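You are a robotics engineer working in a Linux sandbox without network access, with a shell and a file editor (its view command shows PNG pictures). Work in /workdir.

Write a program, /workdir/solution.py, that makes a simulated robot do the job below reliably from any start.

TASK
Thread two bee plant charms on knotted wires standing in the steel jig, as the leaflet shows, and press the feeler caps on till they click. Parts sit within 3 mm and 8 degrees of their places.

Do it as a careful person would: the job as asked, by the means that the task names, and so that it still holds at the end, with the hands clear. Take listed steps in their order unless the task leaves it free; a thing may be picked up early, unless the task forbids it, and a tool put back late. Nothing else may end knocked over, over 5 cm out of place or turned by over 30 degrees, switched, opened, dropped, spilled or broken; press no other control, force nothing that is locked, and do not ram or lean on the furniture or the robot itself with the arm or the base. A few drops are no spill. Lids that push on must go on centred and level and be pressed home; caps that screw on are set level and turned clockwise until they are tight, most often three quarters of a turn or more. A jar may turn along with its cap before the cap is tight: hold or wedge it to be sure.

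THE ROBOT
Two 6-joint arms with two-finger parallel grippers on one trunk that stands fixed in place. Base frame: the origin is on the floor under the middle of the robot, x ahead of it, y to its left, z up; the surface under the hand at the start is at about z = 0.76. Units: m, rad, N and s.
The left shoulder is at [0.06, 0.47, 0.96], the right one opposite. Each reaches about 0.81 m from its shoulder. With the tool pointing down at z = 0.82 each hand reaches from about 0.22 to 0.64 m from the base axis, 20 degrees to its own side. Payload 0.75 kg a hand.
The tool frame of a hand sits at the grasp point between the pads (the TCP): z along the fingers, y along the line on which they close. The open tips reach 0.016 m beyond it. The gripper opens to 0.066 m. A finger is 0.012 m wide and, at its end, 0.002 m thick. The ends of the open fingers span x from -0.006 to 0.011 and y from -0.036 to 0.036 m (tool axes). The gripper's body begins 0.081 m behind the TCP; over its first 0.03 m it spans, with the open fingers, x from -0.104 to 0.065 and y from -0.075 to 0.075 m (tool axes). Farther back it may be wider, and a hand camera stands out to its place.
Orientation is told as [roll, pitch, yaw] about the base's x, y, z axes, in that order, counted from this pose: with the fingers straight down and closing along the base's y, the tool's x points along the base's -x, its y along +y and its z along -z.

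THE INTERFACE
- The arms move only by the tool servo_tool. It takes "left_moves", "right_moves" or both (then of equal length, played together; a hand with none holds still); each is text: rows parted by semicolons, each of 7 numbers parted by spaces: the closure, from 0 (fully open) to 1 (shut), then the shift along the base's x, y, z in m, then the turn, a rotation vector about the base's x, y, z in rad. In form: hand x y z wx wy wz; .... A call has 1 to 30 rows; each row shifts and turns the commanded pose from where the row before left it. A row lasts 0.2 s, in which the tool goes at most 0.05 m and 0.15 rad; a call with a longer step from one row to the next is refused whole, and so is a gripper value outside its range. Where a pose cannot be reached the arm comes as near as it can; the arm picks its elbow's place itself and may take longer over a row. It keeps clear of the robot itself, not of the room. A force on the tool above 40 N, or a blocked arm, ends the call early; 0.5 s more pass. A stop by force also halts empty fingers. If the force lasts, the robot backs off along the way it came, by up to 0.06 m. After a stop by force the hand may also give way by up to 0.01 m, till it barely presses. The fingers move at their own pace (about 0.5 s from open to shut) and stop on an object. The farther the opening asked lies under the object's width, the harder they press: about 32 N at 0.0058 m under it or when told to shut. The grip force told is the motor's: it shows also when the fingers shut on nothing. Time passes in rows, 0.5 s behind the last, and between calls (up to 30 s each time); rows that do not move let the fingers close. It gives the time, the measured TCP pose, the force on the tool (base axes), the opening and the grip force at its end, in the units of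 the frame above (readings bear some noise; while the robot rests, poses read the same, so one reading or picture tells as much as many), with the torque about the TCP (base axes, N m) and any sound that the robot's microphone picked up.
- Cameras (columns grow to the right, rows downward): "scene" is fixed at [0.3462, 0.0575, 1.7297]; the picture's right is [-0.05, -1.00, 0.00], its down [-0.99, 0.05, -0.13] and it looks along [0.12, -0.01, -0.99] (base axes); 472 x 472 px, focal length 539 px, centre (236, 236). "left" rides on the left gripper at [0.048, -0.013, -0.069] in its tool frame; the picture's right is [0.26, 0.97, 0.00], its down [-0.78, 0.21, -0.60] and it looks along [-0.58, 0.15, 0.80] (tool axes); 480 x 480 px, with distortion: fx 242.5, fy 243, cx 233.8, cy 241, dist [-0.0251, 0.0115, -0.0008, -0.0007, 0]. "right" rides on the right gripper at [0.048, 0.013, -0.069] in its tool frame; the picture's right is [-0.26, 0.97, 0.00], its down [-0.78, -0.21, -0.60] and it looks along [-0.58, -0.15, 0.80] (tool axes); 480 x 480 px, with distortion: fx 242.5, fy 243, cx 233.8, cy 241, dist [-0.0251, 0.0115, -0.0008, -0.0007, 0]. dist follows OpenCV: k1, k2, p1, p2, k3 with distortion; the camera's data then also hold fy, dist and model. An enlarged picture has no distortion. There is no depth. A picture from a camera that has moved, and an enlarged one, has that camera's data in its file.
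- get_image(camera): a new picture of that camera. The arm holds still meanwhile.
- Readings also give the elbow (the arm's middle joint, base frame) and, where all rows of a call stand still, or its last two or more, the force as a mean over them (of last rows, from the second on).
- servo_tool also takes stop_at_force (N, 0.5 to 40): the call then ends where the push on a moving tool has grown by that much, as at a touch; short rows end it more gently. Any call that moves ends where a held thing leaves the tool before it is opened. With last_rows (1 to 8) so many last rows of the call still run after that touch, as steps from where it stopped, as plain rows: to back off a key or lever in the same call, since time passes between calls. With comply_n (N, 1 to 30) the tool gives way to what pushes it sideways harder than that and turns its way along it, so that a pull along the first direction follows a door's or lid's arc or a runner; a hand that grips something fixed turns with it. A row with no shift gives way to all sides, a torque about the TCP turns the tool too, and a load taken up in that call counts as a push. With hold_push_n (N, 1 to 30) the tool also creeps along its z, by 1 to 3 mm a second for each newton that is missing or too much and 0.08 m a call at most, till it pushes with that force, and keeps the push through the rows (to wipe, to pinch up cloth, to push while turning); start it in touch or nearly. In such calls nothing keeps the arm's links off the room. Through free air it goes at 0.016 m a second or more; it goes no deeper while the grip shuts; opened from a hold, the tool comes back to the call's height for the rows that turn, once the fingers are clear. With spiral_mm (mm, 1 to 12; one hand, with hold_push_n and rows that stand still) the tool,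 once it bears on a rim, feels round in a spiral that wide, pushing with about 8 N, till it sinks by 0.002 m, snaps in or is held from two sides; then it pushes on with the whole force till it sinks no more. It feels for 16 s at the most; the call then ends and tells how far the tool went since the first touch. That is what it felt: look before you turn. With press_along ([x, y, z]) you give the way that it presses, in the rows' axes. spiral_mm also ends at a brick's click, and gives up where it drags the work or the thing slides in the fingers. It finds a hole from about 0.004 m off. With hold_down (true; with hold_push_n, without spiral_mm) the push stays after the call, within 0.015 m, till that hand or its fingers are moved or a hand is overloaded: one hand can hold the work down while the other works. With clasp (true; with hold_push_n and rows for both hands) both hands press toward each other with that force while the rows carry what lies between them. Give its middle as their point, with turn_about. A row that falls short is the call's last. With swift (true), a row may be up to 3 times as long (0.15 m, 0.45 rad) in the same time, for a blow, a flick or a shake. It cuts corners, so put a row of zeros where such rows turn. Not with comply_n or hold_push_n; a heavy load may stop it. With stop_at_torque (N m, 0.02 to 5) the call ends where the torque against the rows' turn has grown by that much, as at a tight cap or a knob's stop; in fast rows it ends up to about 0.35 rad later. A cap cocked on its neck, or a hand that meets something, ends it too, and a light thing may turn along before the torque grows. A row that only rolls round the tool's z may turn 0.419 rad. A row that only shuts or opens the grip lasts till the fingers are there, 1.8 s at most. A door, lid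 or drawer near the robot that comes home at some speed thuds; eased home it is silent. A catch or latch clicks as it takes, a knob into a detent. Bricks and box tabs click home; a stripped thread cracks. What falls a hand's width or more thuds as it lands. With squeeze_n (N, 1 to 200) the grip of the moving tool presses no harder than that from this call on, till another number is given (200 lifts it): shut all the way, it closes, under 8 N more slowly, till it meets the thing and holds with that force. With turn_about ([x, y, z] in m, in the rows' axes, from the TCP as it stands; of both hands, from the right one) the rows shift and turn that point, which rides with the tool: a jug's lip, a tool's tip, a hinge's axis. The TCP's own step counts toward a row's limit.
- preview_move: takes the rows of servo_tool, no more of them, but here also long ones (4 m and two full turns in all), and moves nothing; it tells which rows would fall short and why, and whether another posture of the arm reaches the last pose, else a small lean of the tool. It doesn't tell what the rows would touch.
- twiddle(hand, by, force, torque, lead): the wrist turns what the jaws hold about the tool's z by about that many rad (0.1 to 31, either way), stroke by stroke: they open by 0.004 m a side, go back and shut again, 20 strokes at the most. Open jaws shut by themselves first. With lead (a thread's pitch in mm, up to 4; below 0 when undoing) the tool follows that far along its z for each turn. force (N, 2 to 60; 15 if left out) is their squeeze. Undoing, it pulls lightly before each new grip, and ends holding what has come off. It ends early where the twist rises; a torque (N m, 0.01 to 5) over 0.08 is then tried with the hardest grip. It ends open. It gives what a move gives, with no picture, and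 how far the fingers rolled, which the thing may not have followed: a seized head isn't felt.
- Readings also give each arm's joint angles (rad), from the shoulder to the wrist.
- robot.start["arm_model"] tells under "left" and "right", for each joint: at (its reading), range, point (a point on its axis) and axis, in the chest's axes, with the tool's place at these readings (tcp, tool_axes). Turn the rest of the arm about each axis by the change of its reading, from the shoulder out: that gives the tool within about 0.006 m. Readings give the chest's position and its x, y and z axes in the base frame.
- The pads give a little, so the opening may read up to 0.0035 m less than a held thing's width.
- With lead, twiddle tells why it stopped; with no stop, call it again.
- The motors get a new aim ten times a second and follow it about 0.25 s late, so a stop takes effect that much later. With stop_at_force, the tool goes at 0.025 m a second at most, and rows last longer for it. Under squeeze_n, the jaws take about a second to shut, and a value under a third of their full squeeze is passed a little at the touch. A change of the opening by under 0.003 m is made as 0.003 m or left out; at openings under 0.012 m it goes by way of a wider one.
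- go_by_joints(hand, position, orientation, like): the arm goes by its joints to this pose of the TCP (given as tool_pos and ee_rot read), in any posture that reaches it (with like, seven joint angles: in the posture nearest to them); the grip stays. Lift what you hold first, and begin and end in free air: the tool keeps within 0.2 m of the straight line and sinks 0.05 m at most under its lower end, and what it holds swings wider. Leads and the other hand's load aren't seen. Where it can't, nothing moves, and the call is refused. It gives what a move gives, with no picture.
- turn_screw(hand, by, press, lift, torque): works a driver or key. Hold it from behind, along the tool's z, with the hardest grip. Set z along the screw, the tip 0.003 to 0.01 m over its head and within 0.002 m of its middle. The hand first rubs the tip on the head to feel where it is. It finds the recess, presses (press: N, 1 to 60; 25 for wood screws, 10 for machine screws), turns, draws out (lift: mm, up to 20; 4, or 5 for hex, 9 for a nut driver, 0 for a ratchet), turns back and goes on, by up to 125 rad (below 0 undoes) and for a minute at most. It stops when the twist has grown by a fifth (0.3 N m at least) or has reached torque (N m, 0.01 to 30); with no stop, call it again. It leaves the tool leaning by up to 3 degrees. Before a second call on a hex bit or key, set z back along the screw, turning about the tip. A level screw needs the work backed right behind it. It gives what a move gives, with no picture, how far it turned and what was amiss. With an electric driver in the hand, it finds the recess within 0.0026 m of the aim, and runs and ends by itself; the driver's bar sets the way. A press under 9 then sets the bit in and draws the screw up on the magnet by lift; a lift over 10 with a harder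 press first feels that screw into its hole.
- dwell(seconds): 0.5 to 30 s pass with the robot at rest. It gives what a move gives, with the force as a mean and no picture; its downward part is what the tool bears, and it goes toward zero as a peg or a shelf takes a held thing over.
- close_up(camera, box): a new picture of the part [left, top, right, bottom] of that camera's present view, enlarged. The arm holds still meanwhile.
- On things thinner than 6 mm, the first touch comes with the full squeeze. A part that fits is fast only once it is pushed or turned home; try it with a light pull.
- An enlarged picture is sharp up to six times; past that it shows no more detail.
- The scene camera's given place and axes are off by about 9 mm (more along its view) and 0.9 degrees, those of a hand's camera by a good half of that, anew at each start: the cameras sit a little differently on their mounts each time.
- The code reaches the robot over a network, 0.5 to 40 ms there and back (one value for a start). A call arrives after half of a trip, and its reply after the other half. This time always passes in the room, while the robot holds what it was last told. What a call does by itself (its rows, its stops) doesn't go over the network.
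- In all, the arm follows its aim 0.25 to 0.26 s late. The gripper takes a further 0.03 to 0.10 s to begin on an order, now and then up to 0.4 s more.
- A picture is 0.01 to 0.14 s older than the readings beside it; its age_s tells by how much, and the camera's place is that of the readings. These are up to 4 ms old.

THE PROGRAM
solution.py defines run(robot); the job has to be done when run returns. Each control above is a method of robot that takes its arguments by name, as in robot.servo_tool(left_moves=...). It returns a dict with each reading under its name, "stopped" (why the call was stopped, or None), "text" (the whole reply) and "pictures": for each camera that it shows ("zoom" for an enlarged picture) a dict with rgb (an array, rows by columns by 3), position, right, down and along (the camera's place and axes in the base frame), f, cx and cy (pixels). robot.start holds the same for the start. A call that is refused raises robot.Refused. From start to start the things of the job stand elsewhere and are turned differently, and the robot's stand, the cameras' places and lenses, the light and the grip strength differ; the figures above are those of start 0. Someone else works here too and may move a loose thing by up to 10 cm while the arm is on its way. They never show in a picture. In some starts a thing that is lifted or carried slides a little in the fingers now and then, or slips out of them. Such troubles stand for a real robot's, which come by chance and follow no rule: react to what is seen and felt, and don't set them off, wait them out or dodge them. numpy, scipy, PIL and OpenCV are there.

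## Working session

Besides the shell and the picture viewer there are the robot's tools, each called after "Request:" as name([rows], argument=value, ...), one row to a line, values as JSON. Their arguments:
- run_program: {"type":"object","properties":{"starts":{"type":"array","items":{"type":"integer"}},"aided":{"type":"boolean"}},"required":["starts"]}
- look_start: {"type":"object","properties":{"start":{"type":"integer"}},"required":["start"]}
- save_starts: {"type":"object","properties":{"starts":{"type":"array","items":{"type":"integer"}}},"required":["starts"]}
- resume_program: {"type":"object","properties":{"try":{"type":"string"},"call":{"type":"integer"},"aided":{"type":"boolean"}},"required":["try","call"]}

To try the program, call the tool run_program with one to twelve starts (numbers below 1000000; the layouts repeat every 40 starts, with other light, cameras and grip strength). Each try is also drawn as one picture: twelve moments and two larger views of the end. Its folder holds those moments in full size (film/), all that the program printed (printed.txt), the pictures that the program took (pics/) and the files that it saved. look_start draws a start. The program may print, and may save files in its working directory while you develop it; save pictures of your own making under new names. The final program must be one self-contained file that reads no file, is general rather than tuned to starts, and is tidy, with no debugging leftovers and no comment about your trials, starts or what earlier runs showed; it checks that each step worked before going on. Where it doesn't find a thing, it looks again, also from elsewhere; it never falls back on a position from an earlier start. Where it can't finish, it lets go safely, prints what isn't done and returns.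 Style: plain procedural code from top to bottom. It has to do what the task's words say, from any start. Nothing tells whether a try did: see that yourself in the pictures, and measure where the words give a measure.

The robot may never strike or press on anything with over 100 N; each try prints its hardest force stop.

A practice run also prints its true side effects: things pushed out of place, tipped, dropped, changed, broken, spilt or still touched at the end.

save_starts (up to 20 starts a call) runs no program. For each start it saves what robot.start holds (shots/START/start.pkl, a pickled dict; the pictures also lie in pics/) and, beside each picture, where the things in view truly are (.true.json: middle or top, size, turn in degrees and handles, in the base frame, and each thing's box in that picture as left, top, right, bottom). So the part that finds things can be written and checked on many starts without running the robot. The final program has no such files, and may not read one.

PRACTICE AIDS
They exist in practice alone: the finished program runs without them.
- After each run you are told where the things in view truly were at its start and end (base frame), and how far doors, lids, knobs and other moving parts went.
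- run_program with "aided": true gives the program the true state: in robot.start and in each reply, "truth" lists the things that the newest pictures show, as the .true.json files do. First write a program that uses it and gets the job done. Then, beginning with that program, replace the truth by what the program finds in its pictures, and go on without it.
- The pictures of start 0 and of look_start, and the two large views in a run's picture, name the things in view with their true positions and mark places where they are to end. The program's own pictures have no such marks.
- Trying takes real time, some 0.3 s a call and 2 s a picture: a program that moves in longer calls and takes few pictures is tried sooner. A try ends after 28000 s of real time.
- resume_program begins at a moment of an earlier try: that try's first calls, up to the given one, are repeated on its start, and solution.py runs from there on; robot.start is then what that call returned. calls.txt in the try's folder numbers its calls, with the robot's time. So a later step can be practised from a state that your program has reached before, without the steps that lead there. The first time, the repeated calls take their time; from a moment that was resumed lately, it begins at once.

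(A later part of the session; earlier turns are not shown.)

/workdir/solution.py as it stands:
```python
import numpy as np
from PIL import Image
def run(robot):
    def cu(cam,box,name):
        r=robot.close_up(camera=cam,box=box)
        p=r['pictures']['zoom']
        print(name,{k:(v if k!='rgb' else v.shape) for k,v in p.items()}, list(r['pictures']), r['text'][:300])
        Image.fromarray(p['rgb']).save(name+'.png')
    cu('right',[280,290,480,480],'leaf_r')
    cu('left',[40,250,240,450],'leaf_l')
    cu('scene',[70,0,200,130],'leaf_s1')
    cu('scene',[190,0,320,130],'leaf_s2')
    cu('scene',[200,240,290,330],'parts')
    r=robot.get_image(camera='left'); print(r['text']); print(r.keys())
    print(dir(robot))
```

Request:
run_program(starts=[0])

```text
start 0: the program ran to its end; ended at 1 s after 6 calls; force stops 0; side effects: none; picture: runs/003_start0/film.png
truly, at the start (base frame, m): knotted twin wire middle [0.548, 0.146, 0.832], turned -90.0 degrees; tail bead middle [0.445, 0.155, 0.78], turned -90.0 degrees; striped body bead middle [0.553, -0.17, 0.771], turned -106.0 degrees; collar bead middle [0.445, 0.205, 0.779], turned -90.0 degrees; eyelet with wings middle [0.421, -0.001, 0.778], turned -169.0 degrees; eyed head bead middle [0.355, 0.081, 0.766], turned -43.0 degrees; knotted twin wire middle [0.548, -0.046, 0.832], turned -90.0 degrees; tail bead middle [0.445, -0.055, 0.78], turned -90.0 degrees; striped body bead middle [0.493, 0.274, 0.771], turned 19.0 degrees; collar bead middle [0.445, -0.105, 0.779], turned -90.0 degrees; eyelet with wings middle [0.59, 0.099, 0.766], turned -70.0 degrees; eyed head bead middle [0.367, 0.092, 0.766], turned 104.0 degrees; feeler cap middle [0.349, 0.015, 0.764], turned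 159.0 degrees; feeler cap middle [0.372, -0.019, 0.764], turned -105.0 degrees; threading jig middle [0.505, 0.05, 0.784], turned -90.0 degrees; pin board middle [0.495, 0.05, 0.777], turned -90.0 degrees
truly, at the end (base frame, m): knotted twin wire middle [0.548, 0.146, 0.832], turned -90.0 degrees; tail bead middle [0.445, 0.155, 0.78], turned -90.0 degrees; striped body bead middle [0.553, -0.17, 0.771], turned -106.0 degrees; collar bead middle [0.445, 0.205, 0.779], turned -90.0 degrees; eyelet with wings middle [0.421, -0.001, 0.778], turned -169.0 degrees; eyed head bead middle [0.355, 0.081, 0.766], turned -43.0 degrees; knotted twin wire middle [0.548, -0.046, 0.832], turned -90.0 degrees; tail bead middle [0.445, -0.055, 0.78], turned -90.0 degrees; striped body bead middle [0.493, 0.274, 0.771], turned 19.0 degrees; collar bead middle [0.445, -0.105, 0.779], turned -90.0 degrees; eyelet with wings middle [0.59, 0.099, 0.766], turned -70.0 degrees; eyed head bead middle [0.367, 0.092, 0.766], turned 104.0 degrees; feeler cap middle [0.349, 0.015, 0.764], turned 159.0 degrees; feeler cap middle [0.372, -0.019, 0.764], turned -105.0 degrees; threading jig middle [0.505, 0.05, 0.784], turned -90.0 degrees; pin board middle [0.495, 0.05, 0.777], turned -90.0 degrees
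leaf_r {'position': array([ 0.2825, -0.1106,  1.0982]), 'right': array([ 0.2521,  0.9676, -0.0147]), 'down': array([ 0.7824, -0.1949,  0.5916]), 'along': array([ 0.5695, -0.1607, -0.8062]), 'f': 570.8, 'cx': -109.1, 'cy': -103.1, 'age_s': 0.113, 'rgb': (480, 480, 3)} ['zoom'] 2.35 times; it has an f, cx and cy of its own
leaf_l {'position': array([0.2517, 0.1779, 1.1887]), 'right': array([-0.2538,  0.9672,  0.0124]), 'down': array([0.7813, 0.1974, 0.5921]), 'along': array([ 0.5702,  0.16  , -0.8058]), 'f': 574.2, 'cx': 464.5, 'cy': -21.5, 'age_s': 0.122, 'rgb': (480, 480, 3)} ['zoom'] 2.37 times; it has an f, cx and cy of its own
leaf_s1 {'position': array([0.3462, 0.0575, 1.7297]), 'right': array([-0.0544, -0.9985,  0.    ]), 'down': array([-0.9907,  0.054 , -0.1252]), 'along': array([ 0.125 , -0.0068, -0.9921]), 'f': 1955.5, 'cx': 602.7, 'cy': 856.9, 'age_s': 0.102, 'rgb': (472, 472, 3)} ['zoom'] 3.63 times; it has an f, cx and cy of its own
leaf_s2 {'position': array([0.3462, 0.0575, 1.7297]), 'right': array([-0.0544, -0.9985,  0.    ]), 'down': array([-0.9907,  0.054 , -0.1252]), 'along': array([ 0.125 , -0.0068, -0.9921]), 'f': 1955.5, 'cx': 167.0, 'cy': 856.9, 'age_s': 0.099, 'rgb': (472, 472, 3)} ['zoom'] 3.63 times; it has an f, cx and cy of its own
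parts {'position': array([0.3462, 0.0575, 1.7297]), 'right': array([-0.0544, -0.9985,  0.    ]), 'down': array([-0.9907,  0.054 , -0.1252]), 'along': array([ 0.125 , -0.0068, -0.9921]), 'f': 2824.5, 'cx': 188.8, 'cy': -21.0, 'age_s': 0.13, 'rgb': (472, 472, 3)} ['zoom'] 5.24 times; it has an f, cx and cy of its own
taken
dict_keys(['stopped', 'text', 'taken', 'pictures'])
['Refused', '__class__', '__copy__', '__deepcopy__', '__delattr__', '__dict__', '__dir__', '__doc__', '__eq__', '__firstlineno__', '__format__', '__ge__', '__getattr__', '__getattribute__', '__getstate__', '__gt__', '__hash__', '__init__', '__init_subclass__', '__le__', '__lt__', '__module__', '__ne__', '__new__', '__reduce__', '__reduce_ex__', '__repr__', '__setattr__', '__sizeof__', '__static_attributes__', '__str__', '__subclasshook__', '__weakref__', '_answer', '_n', 'start']
```

```bash
cd /workdir; ls -R runs/003_start0; cat runs/003_start0/calls.txt; cat > dev/mont.py <<'E'
import sys
from PIL import Image
out=sys.argv[1]; n=int(sys.argv[2]); fs=sys.argv[3:]
ims=[Image.open(f).convert('RGB') for f in fs]
w=max(i.width for i in ims); h=max(i.height for i in ims)
W=Image.new('RGB',(w*n,h*((len(ims)+n-1)//n)))
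for k,i in enumerate(ims): W.paste(i,(w*(k%n),h*(k//n)))
W.save(out)
E
cd runs/003_start0; python3 -c "
from PIL import Image
import glob
for f in ('leaf_r','leaf_l'):
    p=glob.glob('**/'+f+'.png',recursive=True)[0]
    Image.open(p).rotate(180).save('/workdir/dev/'+f+'.png')
"; python3 /workdir/dev/mont.py /workdir/dev/m.png 3 /workdir/dev/leaf_l.png /workdir/dev/leaf_r.png $(find . -name parts.png) $(find . -name 'leaf_s*.png' | sort)
```

```text
runs/003_start0:
calls.txt
film
film.png
leaf_l.png
leaf_r.png
leaf_s1.png
leaf_s2.png
parts.png
pics
printed.txt
solution.py

runs/003_start0/film:
00_0s.png
01_0s.png
02_0s.png
03_0s.png
04_0s.png
05_0s.png
06_1s.png
07_1s.png
08_1s.png
09_1s.png
10_1s.png
11_1s.png

runs/003_start0/pics:
000_left.json
000_left.png
000_right.json
000_right.png
000_scene.json
000_scene.png
001_zoom.json
001_zoom.png
002_zoom.json
002_zoom.png
003_zoom.json
003_zoom.png
004_zoom.json
004_zoom.png
005_zoom.json
005_zoom.png
006_left.json
006_left.png
1 0.0 s close_up
2 0.1 s close_up
3 0.3 s close_up
4 0.4 s close_up
5 0.5 s close_up
6 0.7 s get_image
```

View /workdir/dev/m.png

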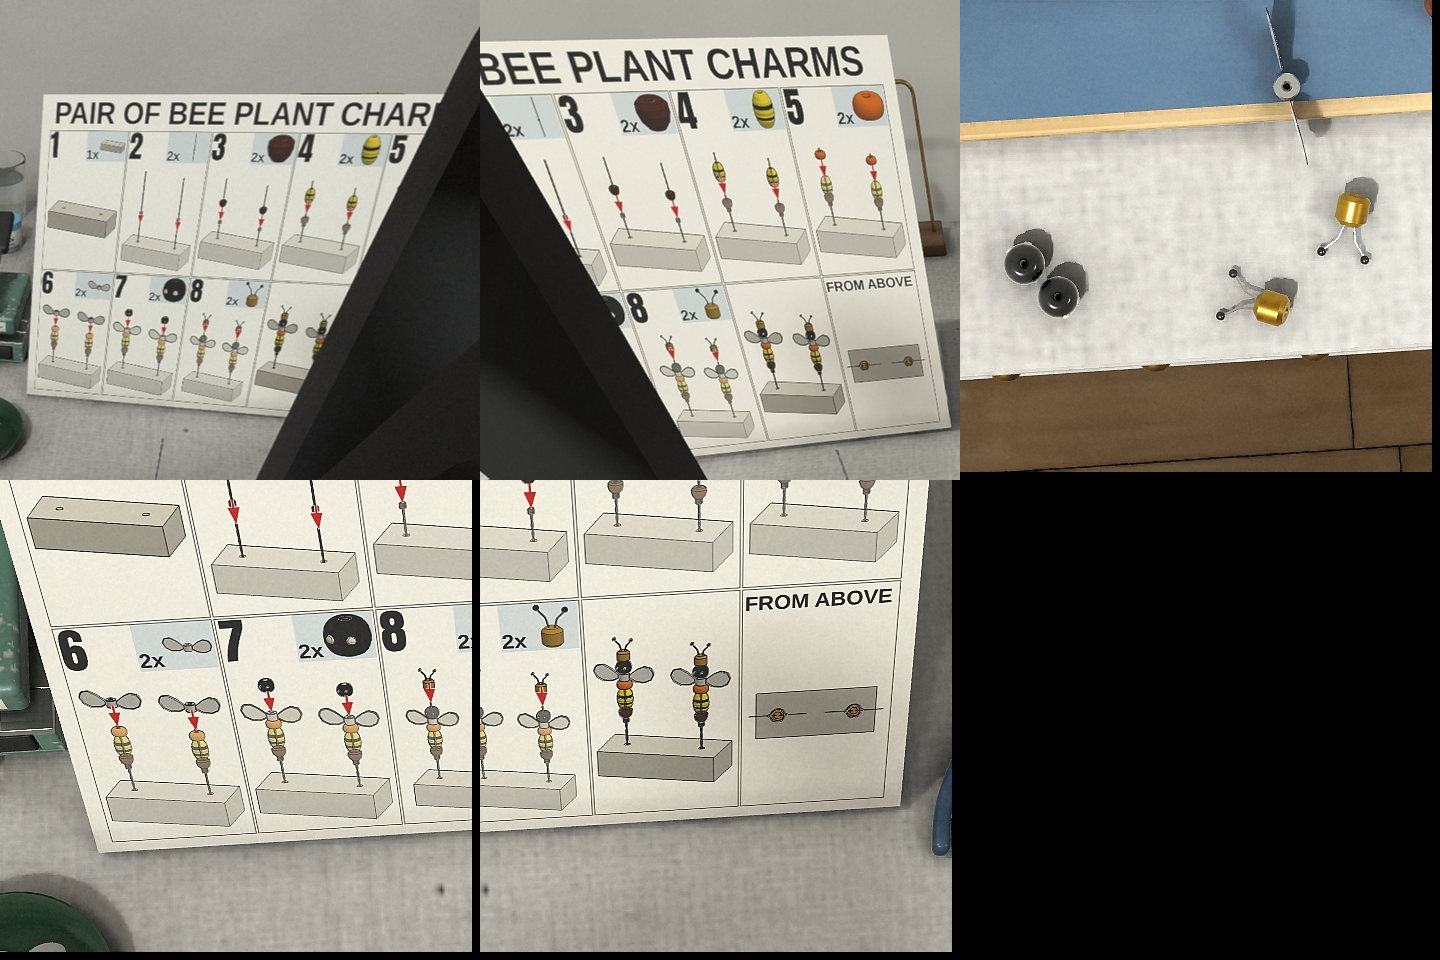

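View /workdir/runs/003_start0/film.png

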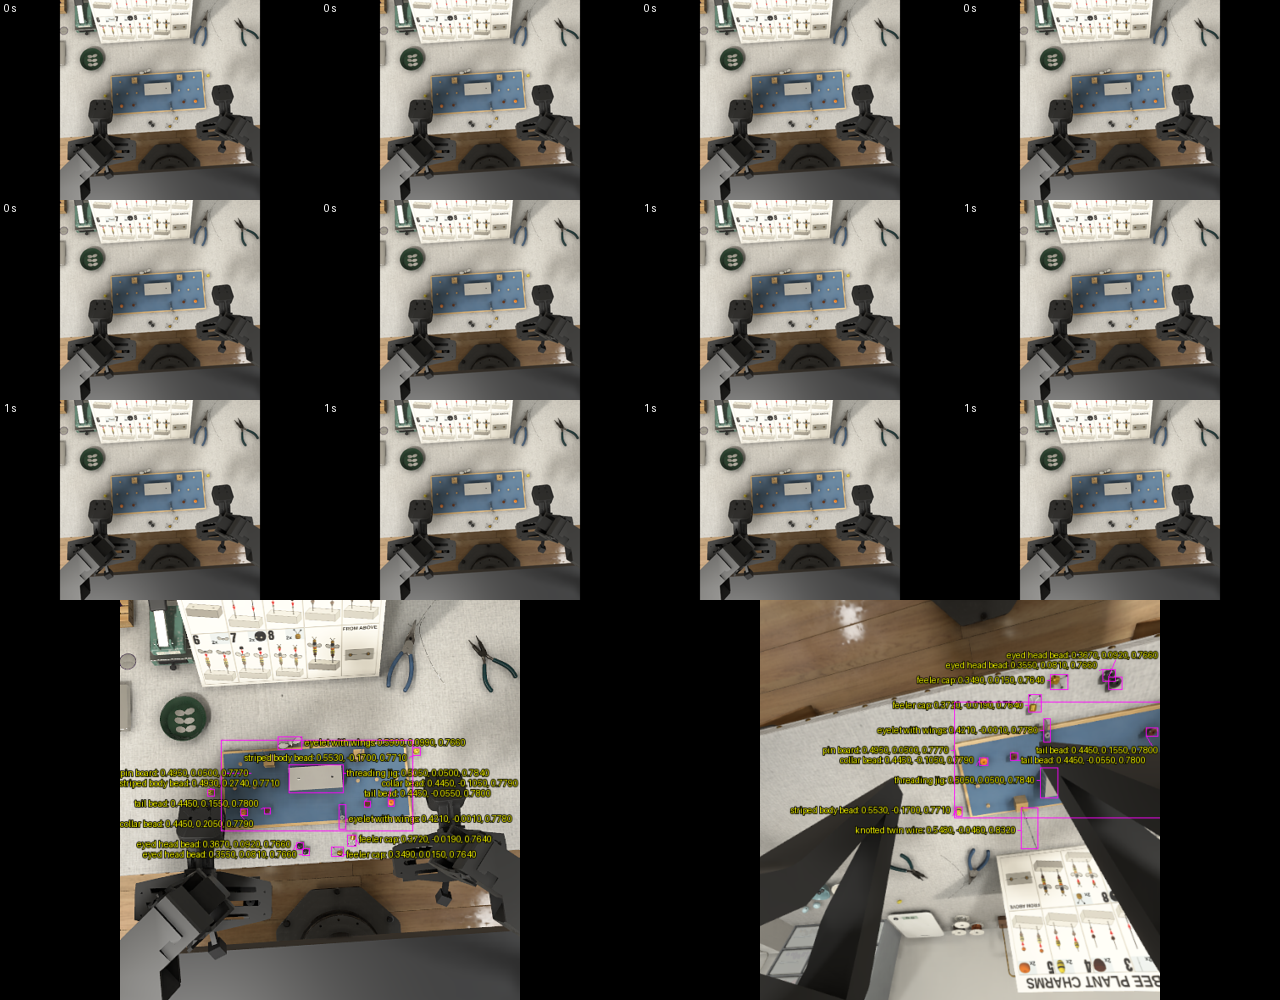

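```bash
cd /workdir; cat > dev/base0.py <<'E'
import numpy as np, pickle, time
from PIL import Image
from scipy.spatial.transform import Rotation as Rot
np.set_printoptions(precision=4,suppress=True,linewidth=200)
R0=np.diag([-1.,1,-1])
def rot(v): return Rot.from_rotvec(v).as_matrix()
def rv(R): return Rot.from_matrix(R).as_rotvec()
def unit(v): v=np.asarray(v,float); return v/np.linalg.norm(v)
def toolR(az,tilt,roll=0):
    return rot([0,0,np.radians(az)])@rot([0,-np.radians(tilt),0])@R0@rot([0,0,np.radians(roll)])
S={}
LOG=[]
def take(r):
    if 'left_tool_pos' in r: S['r']=r
    return r
def pose(h):
    r=S['r']; return np.array(r[h+'_tool_pos']),Rot.from_euler('xyz',r[h+'_ee_rot']).as_matrix()@R0
def init(robot):
    S['robot']=robot; take(robot.start)
    S['cmd']={h:pose(h) for h in ('left','right')}; S['g']={'left':0,'right':0}
def step(h,dp,dw=(0,0,0),n=None,g=None,still=0,v=0.03,w=0.12,**kw):
    dp=np.array(dp,float);dw=np.array(dw,float)
    if g is not None: S['g'][h]=g
    if n is None: n=int(max(1,np.ceil(np.linalg.norm(dp)/v),np.ceil(np.linalg.norm(dw)/w)))
    rows=[' '.join('%.6f'%x for x in [S['g'][h],*(dp/n),*(dw/n)])]*n+['%.4f 0 0 0 0 0 0'%S['g'][h]]*still
    for k in range(0,len(rows),30):
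        r=take(S['robot'].servo_tool(**{h+'_moves':';'.join(rows[k:k+30])},**kw))
        if r['stopped']: print('STOPPED',r['stopped']); break
    p,R=S['cmd'][h]; S['cmd'][h]=(p+dp,rot(dw)@R)
    return r
def goto(h,p,R,**kw):
    p0,Rc=S['cmd'][h]
    return step(h,np.array(p)-p0,rv(R@Rc.T),**kw)
def show(h,tag=''):
    p,R=pose(h);pc,Rc=S['cmd'][h];r=S['r']
    print(tag,'t',r['clock'],'p',p,'err mm',(p-pc)*1e3,'deg',np.degrees(rv(R@Rc.T)).round(2),'F',r[h+'_force'],'q',r[h+'_joint angles'])
def pic(cam,name,box=None):
    rb=S['robot']
    p=(rb.get_image(camera=cam)['pictures'][cam] if box is None else rb.close_up(camera=cam,box=[float(b) for b in box])['pictures']['zoom'])
    LOG.append((name,cam,box,p,{k:v for k,v in S['r'].items() if k not in('pictures',)}))
    Image.fromarray(p['rgb']).save(name+'.png')
    return p
def proj(p,X):
    d=np.asarray(X)-p['position']; z=d@p['along']
    return np.stack([p['cx']+p['f']*(d@p['right'])/z,p['cy']+p['f']*(d@p['down'])/z],-1)
def dump(): pickle.dump(LOG,open('log.pkl','wb'))
E
cat > dev/e1.py <<'E'
def run(robot):
    init(robot)
    h='left'
    r=step(h,[0,0,0],n=2); show(h,'zero'); print(r['text']); print(r.keys(), list(r['pictures']))
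    r=goto(h,[0.42,0.16,0.95],toolR(-42,40)); show(h,'far'); print(r['text'])
    for i in range(3):
        step(h,[0,0,0],n=2); show(h,'zero')
    for ax in range(3):
        for sg in (1,-1):
            for i in range(8):
                d=np.zeros(3); d[ax]=sg*0.001
                step(h,d); show(h,'ax%d %d'%(ax,sg))
    pic('left','a'); pic('right','b'); pic('scene','c')
    dump()
E
cat dev/base0.py dev/e1.py > solution.py
```

```text
(no output)
```

Request:
run_program(starts=[0])

```text
start 0: the program ran to its end; ended at 41 s after 56 calls; force stops 0; side effects: none; picture: runs/004_start0/film.png
truly, at the start (base frame, m): knotted twin wire middle [0.548, 0.146, 0.832], turned -90.0 degrees; tail bead middle [0.445, 0.155, 0.78], turned -90.0 degrees; striped body bead middle [0.553, -0.17, 0.771], turned -106.0 degrees; collar bead middle [0.445, 0.205, 0.779], turned -90.0 degrees; eyelet with wings middle [0.421, -0.001, 0.778], turned -169.0 degrees; eyed head bead middle [0.355, 0.081, 0.766], turned -43.0 degrees; knotted twin wire middle [0.548, -0.046, 0.832], turned -90.0 degrees; tail bead middle [0.445, -0.055, 0.78], turned -90.0 degrees; striped body bead middle [0.493, 0.274, 0.771], turned 19.0 degrees; collar bead middle [0.445, -0.105, 0.779], turned -90.0 degrees; eyelet with wings middle [0.59, 0.099, 0.766], turned -70.0 degrees; eyed head bead middle [0.367, 0.092, 0.766], turned 104.0 degrees; feeler cap middle [0.349, 0.015, 0.764], turned 159.0 degrees; feeler cap middle [0.372, -0.019, 0.764], turned -105.0 degrees; threading jig middle [0.505, 0.05, 0.784], turned -90.0 degrees; pin board middle [0.495, 0.05, 0.777], turned -90.0 degrees
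truly, at the end (base frame, m): knotted twin wire middle [0.548, 0.146, 0.832], turned -90.0 degrees; tail bead middle [0.445, 0.155, 0.78], turned -90.0 degrees; striped body bead middle [0.553, -0.17, 0.771], turned -106.0 degrees; eyelet with wings middle [0.421, -0.001, 0.778], turned -169.0 degrees; eyed head bead middle [0.355, 0.081, 0.766], turned -43.0 degrees; knotted twin wire middle [0.548, -0.046, 0.832], turned -90.0 degrees; tail bead middle [0.445, -0.055, 0.78], turned -90.0 degrees; striped body bead middle [0.493, 0.274, 0.771], turned 19.0 degrees; collar bead middle [0.445, -0.105, 0.779], turned -90.0 degrees; eyelet with wings middle [0.59, 0.099, 0.766], turned -70.0 degrees; eyed head bead middle [0.367, 0.092, 0.766], turned 104.0 degrees; feeler cap middle [0.349, 0.015, 0.764], turned 159.0 degrees; feeler cap middle [0.372, -0.019, 0.764], turned -105.0 degrees; threading jig middle [0.505, 0.05, 0.784], turned -90.0 degrees; pin board middle [0.495, 0.05, 0.777], turned -90.0 degrees; pair of wings middle [0.636, 0.324, 0.765], turned -87.0 degrees
.4171 0.1646 0.946 ] err mm [-2.9  4.6 -5. ] deg [ 0.    0.93 -0.28] F [-0.9, 1.6, -1.6] q [0.691, 0.087, 0.0, 2.019, 0.113, 0.351, -0.136]
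ax2 1 t 30.6 p [0.417  0.1645 0.9462] err mm [-3.   4.5 -5.8] deg [ 0.01  1.07 -0.35] F [-0.4, 1.6, -1.3] q [0.691, 0.087, 0.0, 2.018, 0.112, 0.356, -0.136]
ax2 1 t 31.3 p [0.4167 0.1641 0.9464] err mm [-3.3  4.1 -6.6] deg [ 0.01  1.07 -0.3 ] F [0.1, 0.1, -2.0] q [0.693, 0.087, 0.0, 2.018, 0.11, 0.356, -0.131]
ax2 1 t 32.0 p [0.4166 0.1641 0.9466] err mm [-3.4  4.1 -7.4] deg [ 0.09  1.09 -0.26] F [-0.6, 1.2, -0.5] q [0.693, 0.087, 0.0, 2.016, 0.108, 0.36, -0.129]
ax2 1 t 32.8 p [0.4165 0.1641 0.9468] err mm [-3.5  4.1 -8.2] deg [ 0.13  1.2  -0.29] F [-0.6, 0.7, -1.7] q [0.693, 0.087, 0.0, 2.014, 0.106, 0.365, -0.127]
ax2 1 t 33.5 p [0.4165 0.1641 0.947 ] err mm [-3.5  4.1 -9. ] deg [ 0.13  1.2  -0.29] F [-0.5, -0.4, -2.1] q [0.693, 0.087, 0.0, 2.012, 0.106, 0.365, -0.129]
ax2 1 t 34.2 p [0.4162 0.1643 0.9468] err mm [ -3.8   4.3 -10.2] deg [ 0.28  1.37 -0.29] F [0.0, -1.3, -2.9] q [0.693, 0.087, 0.0, 2.012, 0.106, 0.368, -0.129]
ax2 1 t 34.9 p [0.4162 0.1641 0.9473] err mm [ -3.8   4.1 -10.7] deg [ 0.28  1.37 -0.47] F [-0.2, -0.3, -2.1] q [0.693, 0.086, 0.0, 2.011, 0.108, 0.372, -0.131]
ax2 -1 t 35.6 p [0.4165 0.1643 0.9475] err mm [-3.5  4.3 -9.5] deg [ 0.28  1.37 -0.47] F [-0.2, -0.5, -2.6] q [0.693, 0.086, 0.0, 2.011, 0.108, 0.372, -0.131]
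ax2 -1 t 36.4 p [0.4166 0.1642 0.9477] err mm [-3.4  4.2 -8.3] deg [ 0.31  1.34 -0.31] F [-0.7, -0.5, -1.1] q [0.693, 0.086, 0.0, 2.009, 0.108, 0.372, -0.131]
ax2 -1 t 37.1 p [0.4167 0.1642 0.9482] err mm [-3.3  4.2 -6.8] deg [ 0.21  1.29 -0.47] F [1.1, -0.3, -0.5] q [0.693, 0.086, 0.0, 2.009, 0.108, 0.37, -0.131]
ax2 -1 t 37.8 p [0.4172 0.1636 0.9489] err mm [-2.8  3.6 -5.1] deg [ 0.05  1.04 -0.43] F [0.2, 0.4, -0.7] q [0.693, 0.086, 0.0, 2.009, 0.11, 0.365, -0.133]
ax2 -1 t 38.5 p [0.4177 0.1633 0.9494] err mm [-2.3  3.3 -3.6] deg [-0.1   0.95 -0.35] F [0.7, -1.0, -0.4] q [0.693, 0.086, 0.0, 2.009, 0.11, 0.361, -0.131]
ax2 -1 t 39.2 p [0.4181 0.1627 0.9497] err mm [-1.9  2.7 -2.3] deg [-0.25  0.77 -0.41] F [0.7, -1.1, 0.9] q [0.693, 0.086, 0.0, 2.009, 0.11, 0.36, -0.133]
ax2 -1 t 40.0 p [0.4183 0.1625 0.9499] err mm [-1.7  2.5 -1.1] deg [-0.26  0.63 -0.34] F [1.0, -0.7, 1.4] q [0.693, 0.086, 0.0, 2.009, 0.11, 0.358, -0.133]
ax2 -1 t 40.7 p [0.4186 0.1624 0.9498] err mm [-1.4  2.4 -0.2] deg [-0.38  0.5  -0.28] F [1.8, -1.2, 0.8] q [0.693, 0.086, 0.0, 2.012, 0.112, 0.351, -0.134]
```

```bash
cd /workdir; cat runs/004_start0/printed.txt | sed 's/  */ /g' | cut -c1-220 | head -90; cd runs/004_start0; python3 /workdir/dev/mont.py /workdir/dev/m.png 3 a.png b.png c.png
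```

```text
zero t 0.9 p [0.2983 0.1904 1.1182] err mm [0. 0. 0.1] deg [-0.06 0. 0. ] F [1.9, -0.5, 1.2] q [0.866, 0.058, 0.0, 1.306, 0.0, 1.794, 0.862]
clock: 0.9
left_tool_pos: [0.2983, 0.1904, 1.1182]
left_ee_rot: [0.011, 0.009, -0.003]
left_force: [1.9, -0.5, 1.2]
left_mean force: [-0.6, 0.5, -0.91]
left_torque: [0.06, 0.06, 0.02]
left_opening: 0.066
left_finger_force: 0.0
left_joint angles: [0.866, 0.058, 0.0, 1.306, 0.0, 1.794, 0.862]
left_elbow: [0.1099, 0.412, 1.2557]
right_tool_pos: [0.3297, -0.1231, 1.0289]
right_ee_rot: [-0.011, 0.011, 0.003]
right_force: [-0.2, 0.3, -1.0]
right_mean force: [-0.22, -0.39, -0.29]
right_torque: [0.02, -0.03, 0.02]
right_opening: 0.066
right_finger_force: 0.1
right_joint angles: [0.909, 0.29, 0.0, 1.288, 0.002, 1.581, 0.904]
right_elbow: [0.148, -0.3568, 1.23]
left joints allow a turn about the tool's z of: [3.84, -2.094]
chest position: [0.0, -0.0001, 0.96]
chest axes: [[1.0, 0.0, 0.0], [0.0, 1.0, 0.0], [0.0, 0.0, 1.0]]
dict_keys(['stopped', 'text', 'clock', 'left_tool_pos', 'left_ee_rot', 'left_force', 'left_mean force', 'left_torque', 'left_opening', 'left_finger_force', 'left_joint angles', 'left_elbow', 'right_tool_pos', 'right_ee_r
far t 3.3 p [0.4185 0.1601 0.9531] err mm [-1.5 0.1 3.1] deg [-0.44 0.56 -0.99] F [0.5, 0.2, 1.7] q [0.695, 0.086, 0.0, 1.998, 0.124, 0.365, -0.152]
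clock: 3.3
left_tool_pos: [0.4185, 0.1601, 0.9531]
left_ee_rot: [-0.016, -0.696, -0.74]
left_force: [0.5, 0.2, 1.7]
left_torque: [0.02, 0.05, 0.0]
left_opening: 0.066
left_finger_force: 0.1
left_joint angles: [0.695, 0.086, 0.0, 1.998, 0.124, 0.365, -0.152]
left_elbow: [0.125, 0.4161, 1.254]
right_tool_pos: [0.3297, -0.1231, 1.0289]
right_ee_rot: [-0.011, 0.011, 0.003]
right_force: [-0.4, -0.5, 0.2]
right_torque: [0.0, -0.04, 0.02]
right_opening: 0.066
right_finger_force: 0.1
right_joint angles: [0.909, 0.29, 0.0, 1.286, 0.003, 1.581, 0.904]
right_elbow: [0.148, -0.3568, 1.23]
left joints allow a turn about the tool's z of: [2.967, -3.142]
chest position: [0.0, -0.0001, 0.96]
chest axes: [[1.0, 0.0, 0.0], [0.0, 1.0, 0.0], [0.0, 0.0, 1.0]]
zero t 4.2 p [0.4184 0.1597 0.9527] err mm [-1.6 -0.3 2.7] deg [-0.68 0.62 -0.77] F [0.1, -0.7, 0.9] q [0.695, 0.087, 0.0, 2.0, 0.131, 0.361, -0.154]
zero t 5.1 p [0.4184 0.1596 0.9524] err mm [-1.6 -0.4 2.4] deg [-0.75 0.68 -0.73] F [-0.4, 0.3, 0.9] q [0.695, 0.087, 0.0, 2.0, 0.131, 0.361, -0.154]
zero t 6.0 p [0.4183 0.1597 0.9522] err mm [-1.7 -0.3 2.2] deg [-0.67 0.77 -0.73] F [0.3, 0.4, 2.3] q [0.695, 0.087, 0.0, 2.002, 0.131, 0.361, -0.154]
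ax0 1 t 6.7 p [0.4182 0.1596 0.9521] err mm [-2.8 -0.4 2.1] deg [-0.6 0.71 -0.77] F [0.2, 0.0, 2.0] q [0.695, 0.087, 0.0, 2.002, 0.134, 0.361, -0.157]
ax0 1 t 7.5 p [0.4186 0.1601 0.9513] err mm [-3.4 0.1 1.3] deg [-0.53 0.79 -0.88] F [-0.4, -0.1, 1.9] q [0.693, 0.089, 0.0, 2.002, 0.136, 0.361, -0.161]
ax0 1 t 8.2 p [0.4202 0.1613 0.9502] err mm [-2.8 1.3 0.2] deg [-0.64 0.66 -0.48] F [-0.8, 1.5, 1.5] q [0.689, 0.091, 0.0, 2.002, 0.129, 0.358, -0.152]
ax0 1 t 8.9 p [0.421 0.1617 0.9501] err mm [-3. 1.7 0.1] deg [-0.44 0.56 -0.47] F [-1.2, 1.2, 0.4] q [0.689, 0.093, 0.0, 2.002, 0.12, 0.354, -0.145]
ax0 1 t 9.6 p [0.421 0.1617 0.9501] err mm [-4. 1.7 0.1] deg [-0.44 0.56 -0.47] F [-2.3, 1.3, 1.3] q [0.689, 0.093, 0.0, 2.002, 0.12, 0.354, -0.145]
ax0 1 t 10.3 p [0.4212 0.1618 0.9497] err mm [-4.8 1.8 -0.3] deg [-0.44 0.56 -0.59] F [-1.2, 0.6, 0.8] q [0.688, 0.094, 0.0, 2.002, 0.127, 0.354, -0.154]
ax0 1 t 11.1 p [0.4218 0.1623 0.949 ] err mm [-5.2 2.3 -1. ] deg [-0.36 0.65 -0.59] F [-1.9, 1.9, 0.0] q [0.686, 0.096, 0.0, 2.002, 0.131, 0.354, -0.159]
ax0 1 t 11.8 p [0.4231 0.162 0.9482] err mm [-4.9 2. -1.8] deg [-0.33 0.69 -0.59] F [-1.8, 2.3, 0.7] q [0.684, 0.101, 0.0, 1.997, 0.134, 0.356, -0.164]
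ax0 -1 t 12.5 p [0.4232 0.1619 0.9483] err mm [-3.8 1.9 -1.7] deg [-0.36 0.65 -0.59] F [-1.7, -0.1, 0.1] q [0.684, 0.101, 0.0, 1.997, 0.134, 0.356, -0.166]
ax0 -1 t 13.2 p [0.4232 0.1619 0.9483] err mm [-2.8 1.9 -1.7] deg [-0.36 0.65 -0.59] F [0.3, 0.7, -0.3] q [0.684, 0.101, 0.0, 1.997, 0.134, 0.356, -0.166]
ax0 -1 t 13.9 p [0.4234 0.1621 0.9483] err mm [-1.6 2.1 -1.7] deg [-0.4 0.68 -0.34] F [1.5, -0.5, -0.3] q [0.684, 0.101, 0.0, 1.997, 0.126, 0.356, -0.152]
ax0 -1 t 14.7 p [0.4231 0.162 0.9481] err mm [-0.9 2. -1.9] deg [-0.3 0.66 -0.26] F [1.2, -0.8, 0.3] q [0.686, 0.101, 0.0, 1.997, 0.124, 0.356, -0.15]
ax0 -1 t 15.4 p [0.423 0.1621 0.948 ] err mm [ 0. 2.1 -2. ] deg [-0.3 0.66 -0.26] F [1.9, -1.2, -0.1] q [0.686, 0.099, 0.0, 1.997, 0.124, 0.356, -0.15]
ax0 -1 t 16.1 p [0.4212 0.1622 0.9465] err mm [-0.8 2.2 -3.5] deg [-0.18 0.86 -0.35] F [2.3, -1.4, 0.4] q [0.688, 0.099, 0.0, 2.002, 0.12, 0.354, -0.145]
ax0 -1 t 16.8 p [0.4198 0.1625 0.9445] err mm [-1.2 2.5 -5.5] deg [ 0.02 1.07 -0.41] F [2.6, -1.2, -0.1] q [0.691, 0.099, 0.0, 2.007, 0.115, 0.354, -0.14]
ax0 -1 t 17.5 p [0.4191 0.1629 0.9435] err mm [-0.9 2.9 -6.5] deg [ 0.02 1.07 -0.41] F [1.7, -3.5, -0.1] q [0.691, 0.099, 0.0, 2.011, 0.115, 0.351, -0.138]
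ax1 1 t 18.3 p [0.419 0.1629 0.9434] err mm [-1. 1.9 -6.6] deg [ 0.02 1.07 -0.41] F [2.7, -2.6, -0.5] q [0.691, 0.099, 0.0, 2.012, 0.115, 0.349, -0.138]
ax1 1 t 19.0 p [0.4188 0.1629 0.9433] err mm [-1.2 0.9 -6.7] deg [ 0.08 1.02 -0.39] F [2.8, -2.2, -0.9] q [0.691, 0.099, 0.0, 2.012, 0.117, 0.349, -0.141]
ax1 1 t 19.7 p [0.418 0.1632 0.9428] err mm [-2. 0.2 -7.2] deg [ 0.05 1.12 -0.58] F [2.4, -2.6, -1.0] q [0.691, 0.098, 0.0, 2.016, 0.122, 0.349, -0.147]
ax1 1 t 20.4 p [0.4174 0.1643 0.9421] err mm [-2.6 0.3 -7.9] deg [ 0.06 1.26 -0.54] F [3.2, -2.8, -1.0] q [0.689, 0.098, 0.0, 2.019, 0.127, 0.349, -0.155]
ax1 1 t 21.1 p [0.4182 0.1653 0.9423] err mm [-1.8 0.3 -7.7] deg [ 0.13 1.2 -0.58] F [2.7, -3.1, -1.4] q [0.686, 0.096, 0.0, 2.019, 0.134, 0.349, -0.164]
ax1 1 t 21.9 p [0.4179 0.1661 0.9429] err mm [-2.1 0.1 -7.1] deg [ 0.05 1.12 -0.58] F [2.4, -2.4, -0.9] q [0.684, 0.093, 0.0, 2.021, 0.138, 0.349, -0.169]
ax1 1 t 22.7 p [0.4176 0.167 0.9421] err mm [-2.4 0. -7.9] deg [ 0.13 1.2 -0.7 ] F [2.4, -2.7, -0.7] q [0.682, 0.093, 0.0, 2.025, 0.141, 0.349, -0.175]
ax1 1 t 23.4 p [0.4174 0.1677 0.9429] err mm [-2.6 -0.3 -7.1] deg [ 0.13 1.13 -0.66] F [2.1, -2.8, -1.3] q [0.681, 0.089, 0.0, 2.026, 0.143, 0.349, -0.176]
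ax1 -1 t 24.1 p [0.4174 0.1678 0.9429] err mm [-2.6 0.8 -7.1] deg [ 0.09 1.16 -0.58] F [2.7, -0.8, -1.4] q [0.681, 0.089, 0.0, 2.028, 0.143, 0.349, -0.175]
ax1 -1 t 24.8 p [0.4173 0.1678 0.9429] err mm [-2.7 1.8 -7.1] deg [ 0.09 1.16 -0.58] F [2.6, -1.3, -1.1] q [0.681, 0.087, 0.0, 2.028, 0.141, 0.349, -0.175]
ax1 -1 t 25.6 p [0.4175 0.1681 0.9429] err mm [-2.5 3.1 -7.1] deg [ 0.12 1.13 -0.32] F [3.1, -1.1, 0.2] q [0.681, 0.087, 0.0, 2.028, 0.138, 0.349, -0.168]
ax1 -1 t 26.3 p [0.4174 0.168 0.943 ] err mm [-2.6 4. -7. ] deg [ 0.06 1.19 -0.33] F [0.9, -0.3, -1.9] q [0.682, 0.087, 0.0, 2.028, 0.134, 0.349, -0.164]
ax1 -1 t 27.0 p [0.4173 0.1678 0.9431] err mm [-2.7 4.8 -6.9] deg [ 0.06 1.19 -0.33] F [-0.6, 0.5, -0.8] q [0.682, 0.087, 0.0, 2.028, 0.133, 0.349, -0.161]
ax1 -1 t 27.7 p [0.417 0.1671 0.9436] err mm [-3. 5.1 -6.4] deg [-0.02 1.1 -0.33] F [-1.0, 1.4, -1.0] q [0.686, 0.087, 0.0, 2.026, 0.127, 0.349, -0.152]
ax1 -1 t 28.4 p [0.417 0.1654 0.945 ] err mm [-3. 4.4 -5. ] deg [-0.14 0.9 -0.3 ] F [-1.8, 1.7, -0.8] q [0.689, 0.087, 0.0, 2.023, 0.12, 0.347, -0.145]
ax1 -1 t 29.2 p [0.4171 0.1646 0.9457] err mm [-2.9 4.6 -4.3] deg [-0.07 0.84 -0.34] F [-1.2, 1.9, -0.7] q [0.691, 0.087, 0.0, 2.021, 0.115, 0.347, -0.138]
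ax2 1 t 29.9 p [0.4171 0.1646 0.946 ] err mm [-2.9 4.6 -5. ] deg [ 0. 0.93 -0.28] F [-0.9, 1.6, -1.6] q [0.691, 0.087, 0.0, 2.019, 0.113, 0.351, -0.136]
ax2 1 t 30.6 p [0.417 0.1645 0.9462] err mm [-3. 4.5 -5.8] deg [ 0.01 1.07 -0.35] F [-0.4, 1.6, -1.3] q [0.691, 0.087, 0.0, 2.018, 0.112, 0.356, -0.136]
ax2 1 t 31.3 p [0.4167 0.1641 0.9464] err mm [-3.3 4.1 -6.6] deg [ 0.01 1.07 -0.3 ] F [0.1, 0.1, -2.0] q [0.693, 0.087, 0.0, 2.018, 0.11, 0.356, -0.131]
ax2 1 t 32.0 p [0.4166 0.1641 0.9466] err mm [-3.4 4.1 -7.4] deg [ 0.09 1.09 -0.26] F [-0.6, 1.2, -0.5] q [0.693, 0.087, 0.0, 2.016, 0.108, 0.36, -0.129]
ax2 1 t 32.8 p [0.4165 0.1641 0.9468] err mm [-3.5 4.1 -8.2] deg [ 0.13 1.2 -0.29] F [-0.6, 0.7, -1.7] q [0.693, 0.087, 0.0, 2.014, 0.106, 0.365, -0.127]
ax2 1 t 33.5 p [0.4165 0.1641 0.947 ] err mm [-3.5 4.1 -9. ] deg [ 0.13 1.2 -0.29] F [-0.5, -0.4, -2.1] q [0.693, 0.087, 0.0, 2.012, 0.106, 0.365, -0.129]
ax2 1 t 34.2 p [0.4162 0.1643 0.9468] err mm [ -3.8 4.3 -10.2] deg [ 0.28 1.37 -0.29] F [0.0, -1.3, -2.9] q [0.693, 0.087, 0.0, 2.012, 0.106, 0.368, -0.129]
ax2 1 t 34.9 p [0.4162 0.1641 0.9473] err mm [ -3.8 4.1 -10.7] deg [ 0.28 1.37 -0.47] F [-0.2, -0.3, -2.1] q [0.693, 0.086, 0.0, 2.011, 0.108, 0.372, -0.131]
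ax2 -1 t 35.6 p [0.4165 0.1643 0.9475] err mm [-3.5 4.3 -9.5] deg [ 0.28 1.37 -0.47] F [-0.2, -0.5, -2.6] q [0.693, 0.086, 0.0, 2.011, 0.108, 0.372, -0.131]
ax2 -1 t 36.4 p [0.4166 0.1642 0.9477] err mm [-3.4 4.2 -8.3] deg [ 0.31 1.34 -0.31] F [-0.7, -0.5, -1.1] q [0.693, 0.086, 0.0, 2.009, 0.108, 0.372, -0.131]
```

View /workdir/dev/m.png

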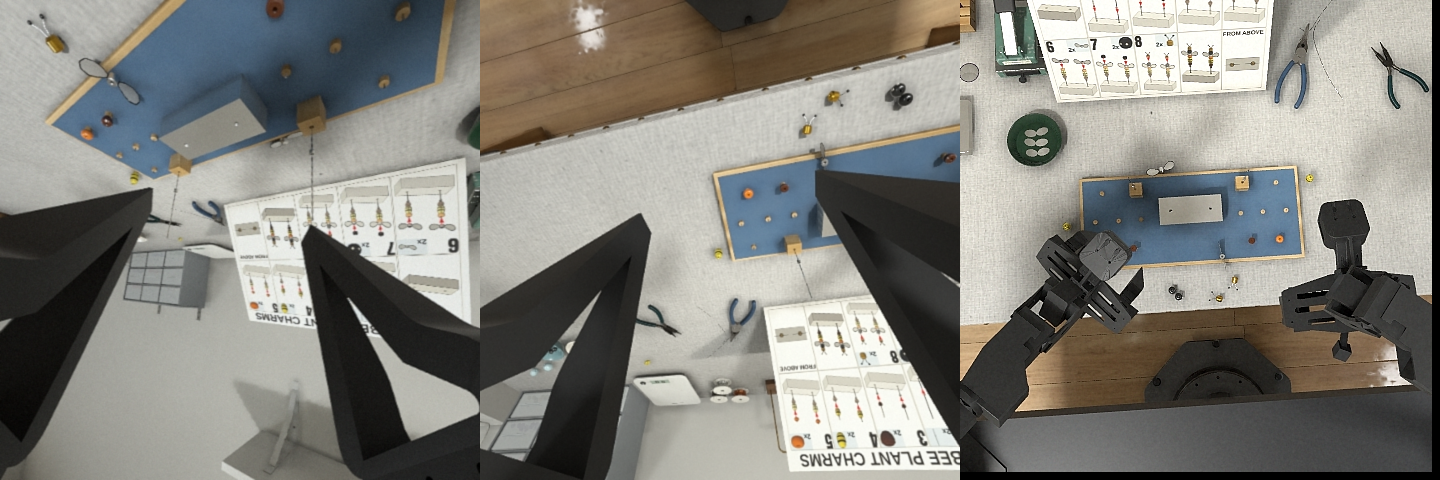

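```bash
cd /workdir; cat > dev/e2.py <<'E'
def campose(h):
    p,R=pose(h); s=1 if h=='left' else -1
    return dict(position=p+R@[0.048,-0.013*s,-0.069],right=R@unit([0.26*s,0.97,0]),down=R@unit([-0.78,0.21*s,-0.6]),along=R@unit([-0.58,0.15*s,0.8]),f=242.5,cx=233.8,cy=241)
def zoom(h,name,X,w=160):
    u=proj(campose(h),X); u=np.clip(u,w/2,480-w/2)
    return pic(h,name,[u[0]-w/2,u[1]-w/2,u[0]+w/2,u[1]+w/2])
def run(robot):
    init(robot)
    h='left'
    goto(h,[0.50,0.19,0.93],toolR(-35,45))
    goto(h,[0.535,0.16,0.91],toolR(-35,45)); pic(h,'f0')
    zoom(h,'wire_top',[0.548,0.146,0.88],120); zoom(h,'wire_mid',[0.548,0.146,0.835],120); zoom(h,'wire_low',[0.548,0.146,0.79],120)
    goto(h,[0.48,0.2,0.91],toolR(-35,45))
    goto(h,[0.48,0.11,0.85],toolR(-40,35)); pic(h,'f1')
    zoom(h,'jig1',[0.505,0.085,0.798],100); zoom(h,'tail',[0.445,0.155,0.78],120)
    goto(h,[0.42,0.18,0.85],toolR(-40,35))
    goto(h,[0.42,0.19,0.80],toolR(-40,35)); pic(h,'f2')
    zoom(h,'tail2',[0.445,0.155,0.78],100); zoom(h,'collar',[0.445,0.205,0.78],100); zoom(h,'peg',[0.495,0.175,0.775],100)
    goto(h,[0.42,0.28,0.85],toolR(-40,35))
    goto(h,[0.48,0.285,0.79],toolR(-25,35)); pic(h,'f3')
    zoom(h,'body',[0.493,0.274,0.771],120)
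    goto(h,[0.42,0.28,0.86],toolR(-40,35))
    goto(h,[0.35,0.11,0.86],toolR(-50,35))
    goto(h,[0.35,0.10,0.795],toolR(-50,35)); pic(h,'f4')
    zoom(h,'heads',[0.361,0.086,0.766],120)
    goto(h,[0.35,0.02,0.80],toolR(-55,35)); pic(h,'f5')
    zoom(h,'cap1',[0.349,0.015,0.764],120); zoom(h,'cap2',[0.372,-0.019,0.764],100); zoom(h,'wings',[0.421,-0.001,0.778],140)
    goto(h,[0.35,0.1,0.95],toolR(-50,35))
    goto(h,[0.55,0.12,0.97],toolR(-20,40)); pic(h,'f6')
    for i,y in enumerate((0.25,0.17,0.09,0.01,-0.07)):
        zoom(h,'leafA%d'%i,[0.745,y,0.81],100)
    dump()
E
cat dev/base0.py dev/e2.py > solution.py
```

```text
(no output)
```

Request:
run_program(starts=[0])

```text
start 0: the program ran to its end; ended at 25 s after 39 calls; force stops 0; side effects: none; picture: runs/005_start0/film.png
truly, at the start (base frame, m): knotted twin wire middle [0.548, 0.146, 0.832], turned -90.0 degrees; tail bead middle [0.445, 0.155, 0.78], turned -90.0 degrees; striped body bead middle [0.553, -0.17, 0.771], turned -106.0 degrees; collar bead middle [0.445, 0.205, 0.779], turned -90.0 degrees; eyelet with wings middle [0.421, -0.001, 0.778], turned -169.0 degrees; eyed head bead middle [0.355, 0.081, 0.766], turned -43.0 degrees; knotted twin wire middle [0.548, -0.046, 0.832], turned -90.0 degrees; tail bead middle [0.445, -0.055, 0.78], turned -90.0 degrees; striped body bead middle [0.493, 0.274, 0.771], turned 19.0 degrees; collar bead middle [0.445, -0.105, 0.779], turned -90.0 degrees; eyelet with wings middle [0.59, 0.099, 0.766], turned -70.0 degrees; eyed head bead middle [0.367, 0.092, 0.766], turned 104.0 degrees; feeler cap middle [0.349, 0.015, 0.764], turned 159.0 degrees; feeler cap middle [0.372, -0.019, 0.764], turned -105.0 degrees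; threading jig middle [0.505, 0.05, 0.784], turned -90.0 degrees; pin board middle [0.495, 0.05, 0.777], turned -90.0 degrees
truly, at the end (base frame, m): knotted twin wire middle [0.548, 0.146, 0.832], turned -90.0 degrees; tail bead middle [0.445, 0.155, 0.78], turned -90.0 degrees; striped body bead middle [0.553, -0.17, 0.771], turned -106.0 degrees; eyelet with wings middle [0.421, -0.001, 0.778], turned -169.0 degrees; eyed head bead middle [0.355, 0.081, 0.766], turned -43.0 degrees; knotted twin wire middle [0.548, -0.046, 0.832], turned -90.0 degrees; tail bead middle [0.445, -0.055, 0.78], turned -90.0 degrees; striped body bead middle [0.493, 0.274, 0.771], turned 19.0 degrees; collar bead middle [0.445, -0.105, 0.779], turned -90.0 degrees; eyelet with wings middle [0.59, 0.099, 0.766], turned -70.0 degrees; eyed head bead middle [0.367, 0.092, 0.766], turned 104.0 degrees; feeler cap middle [0.349, 0.015, 0.764], turned 159.0 degrees; feeler cap middle [0.372, -0.019, 0.764], turned -105.0 degrees; threading jig middle [0.505, 0.05, 0.784], turned -90.0 degrees; pin board middle [0.495, 0.05, 0.777], turned -90.0 degrees; bee charm leaflet middle [0.82, 0.09, 0.884], turned -90.0 degrees
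```

```bash
cd /workdir; cat > dev/mont.py <<'E'
import sys
from PIL import Image
out=sys.argv[1]; n=int(sys.argv[2]); fs=sys.argv[3:]
ims=[Image.open(f).convert('RGB').rotate(180) if not f.startswith('=') else Image.open(f[1:]).convert('RGB') for f in fs]
w=max(i.width for i in ims); h=max(i.height for i in ims)
W=Image.new('RGB',(w*n,h*((len(ims)+n-1)//n)))
for k,i in enumerate(ims): W.paste(i,(w*(k%n),h*(k//n)))
W.save(out)
E
cd runs/005_start0; python3 /workdir/dev/mont.py /workdir/dev/m.png 4 wire_top.png wire_mid.png wire_low.png jig1.png tail2.png collar.png peg.png body.png heads.png cap1.png cap2.png wings.png
```

```text
(no output)
```

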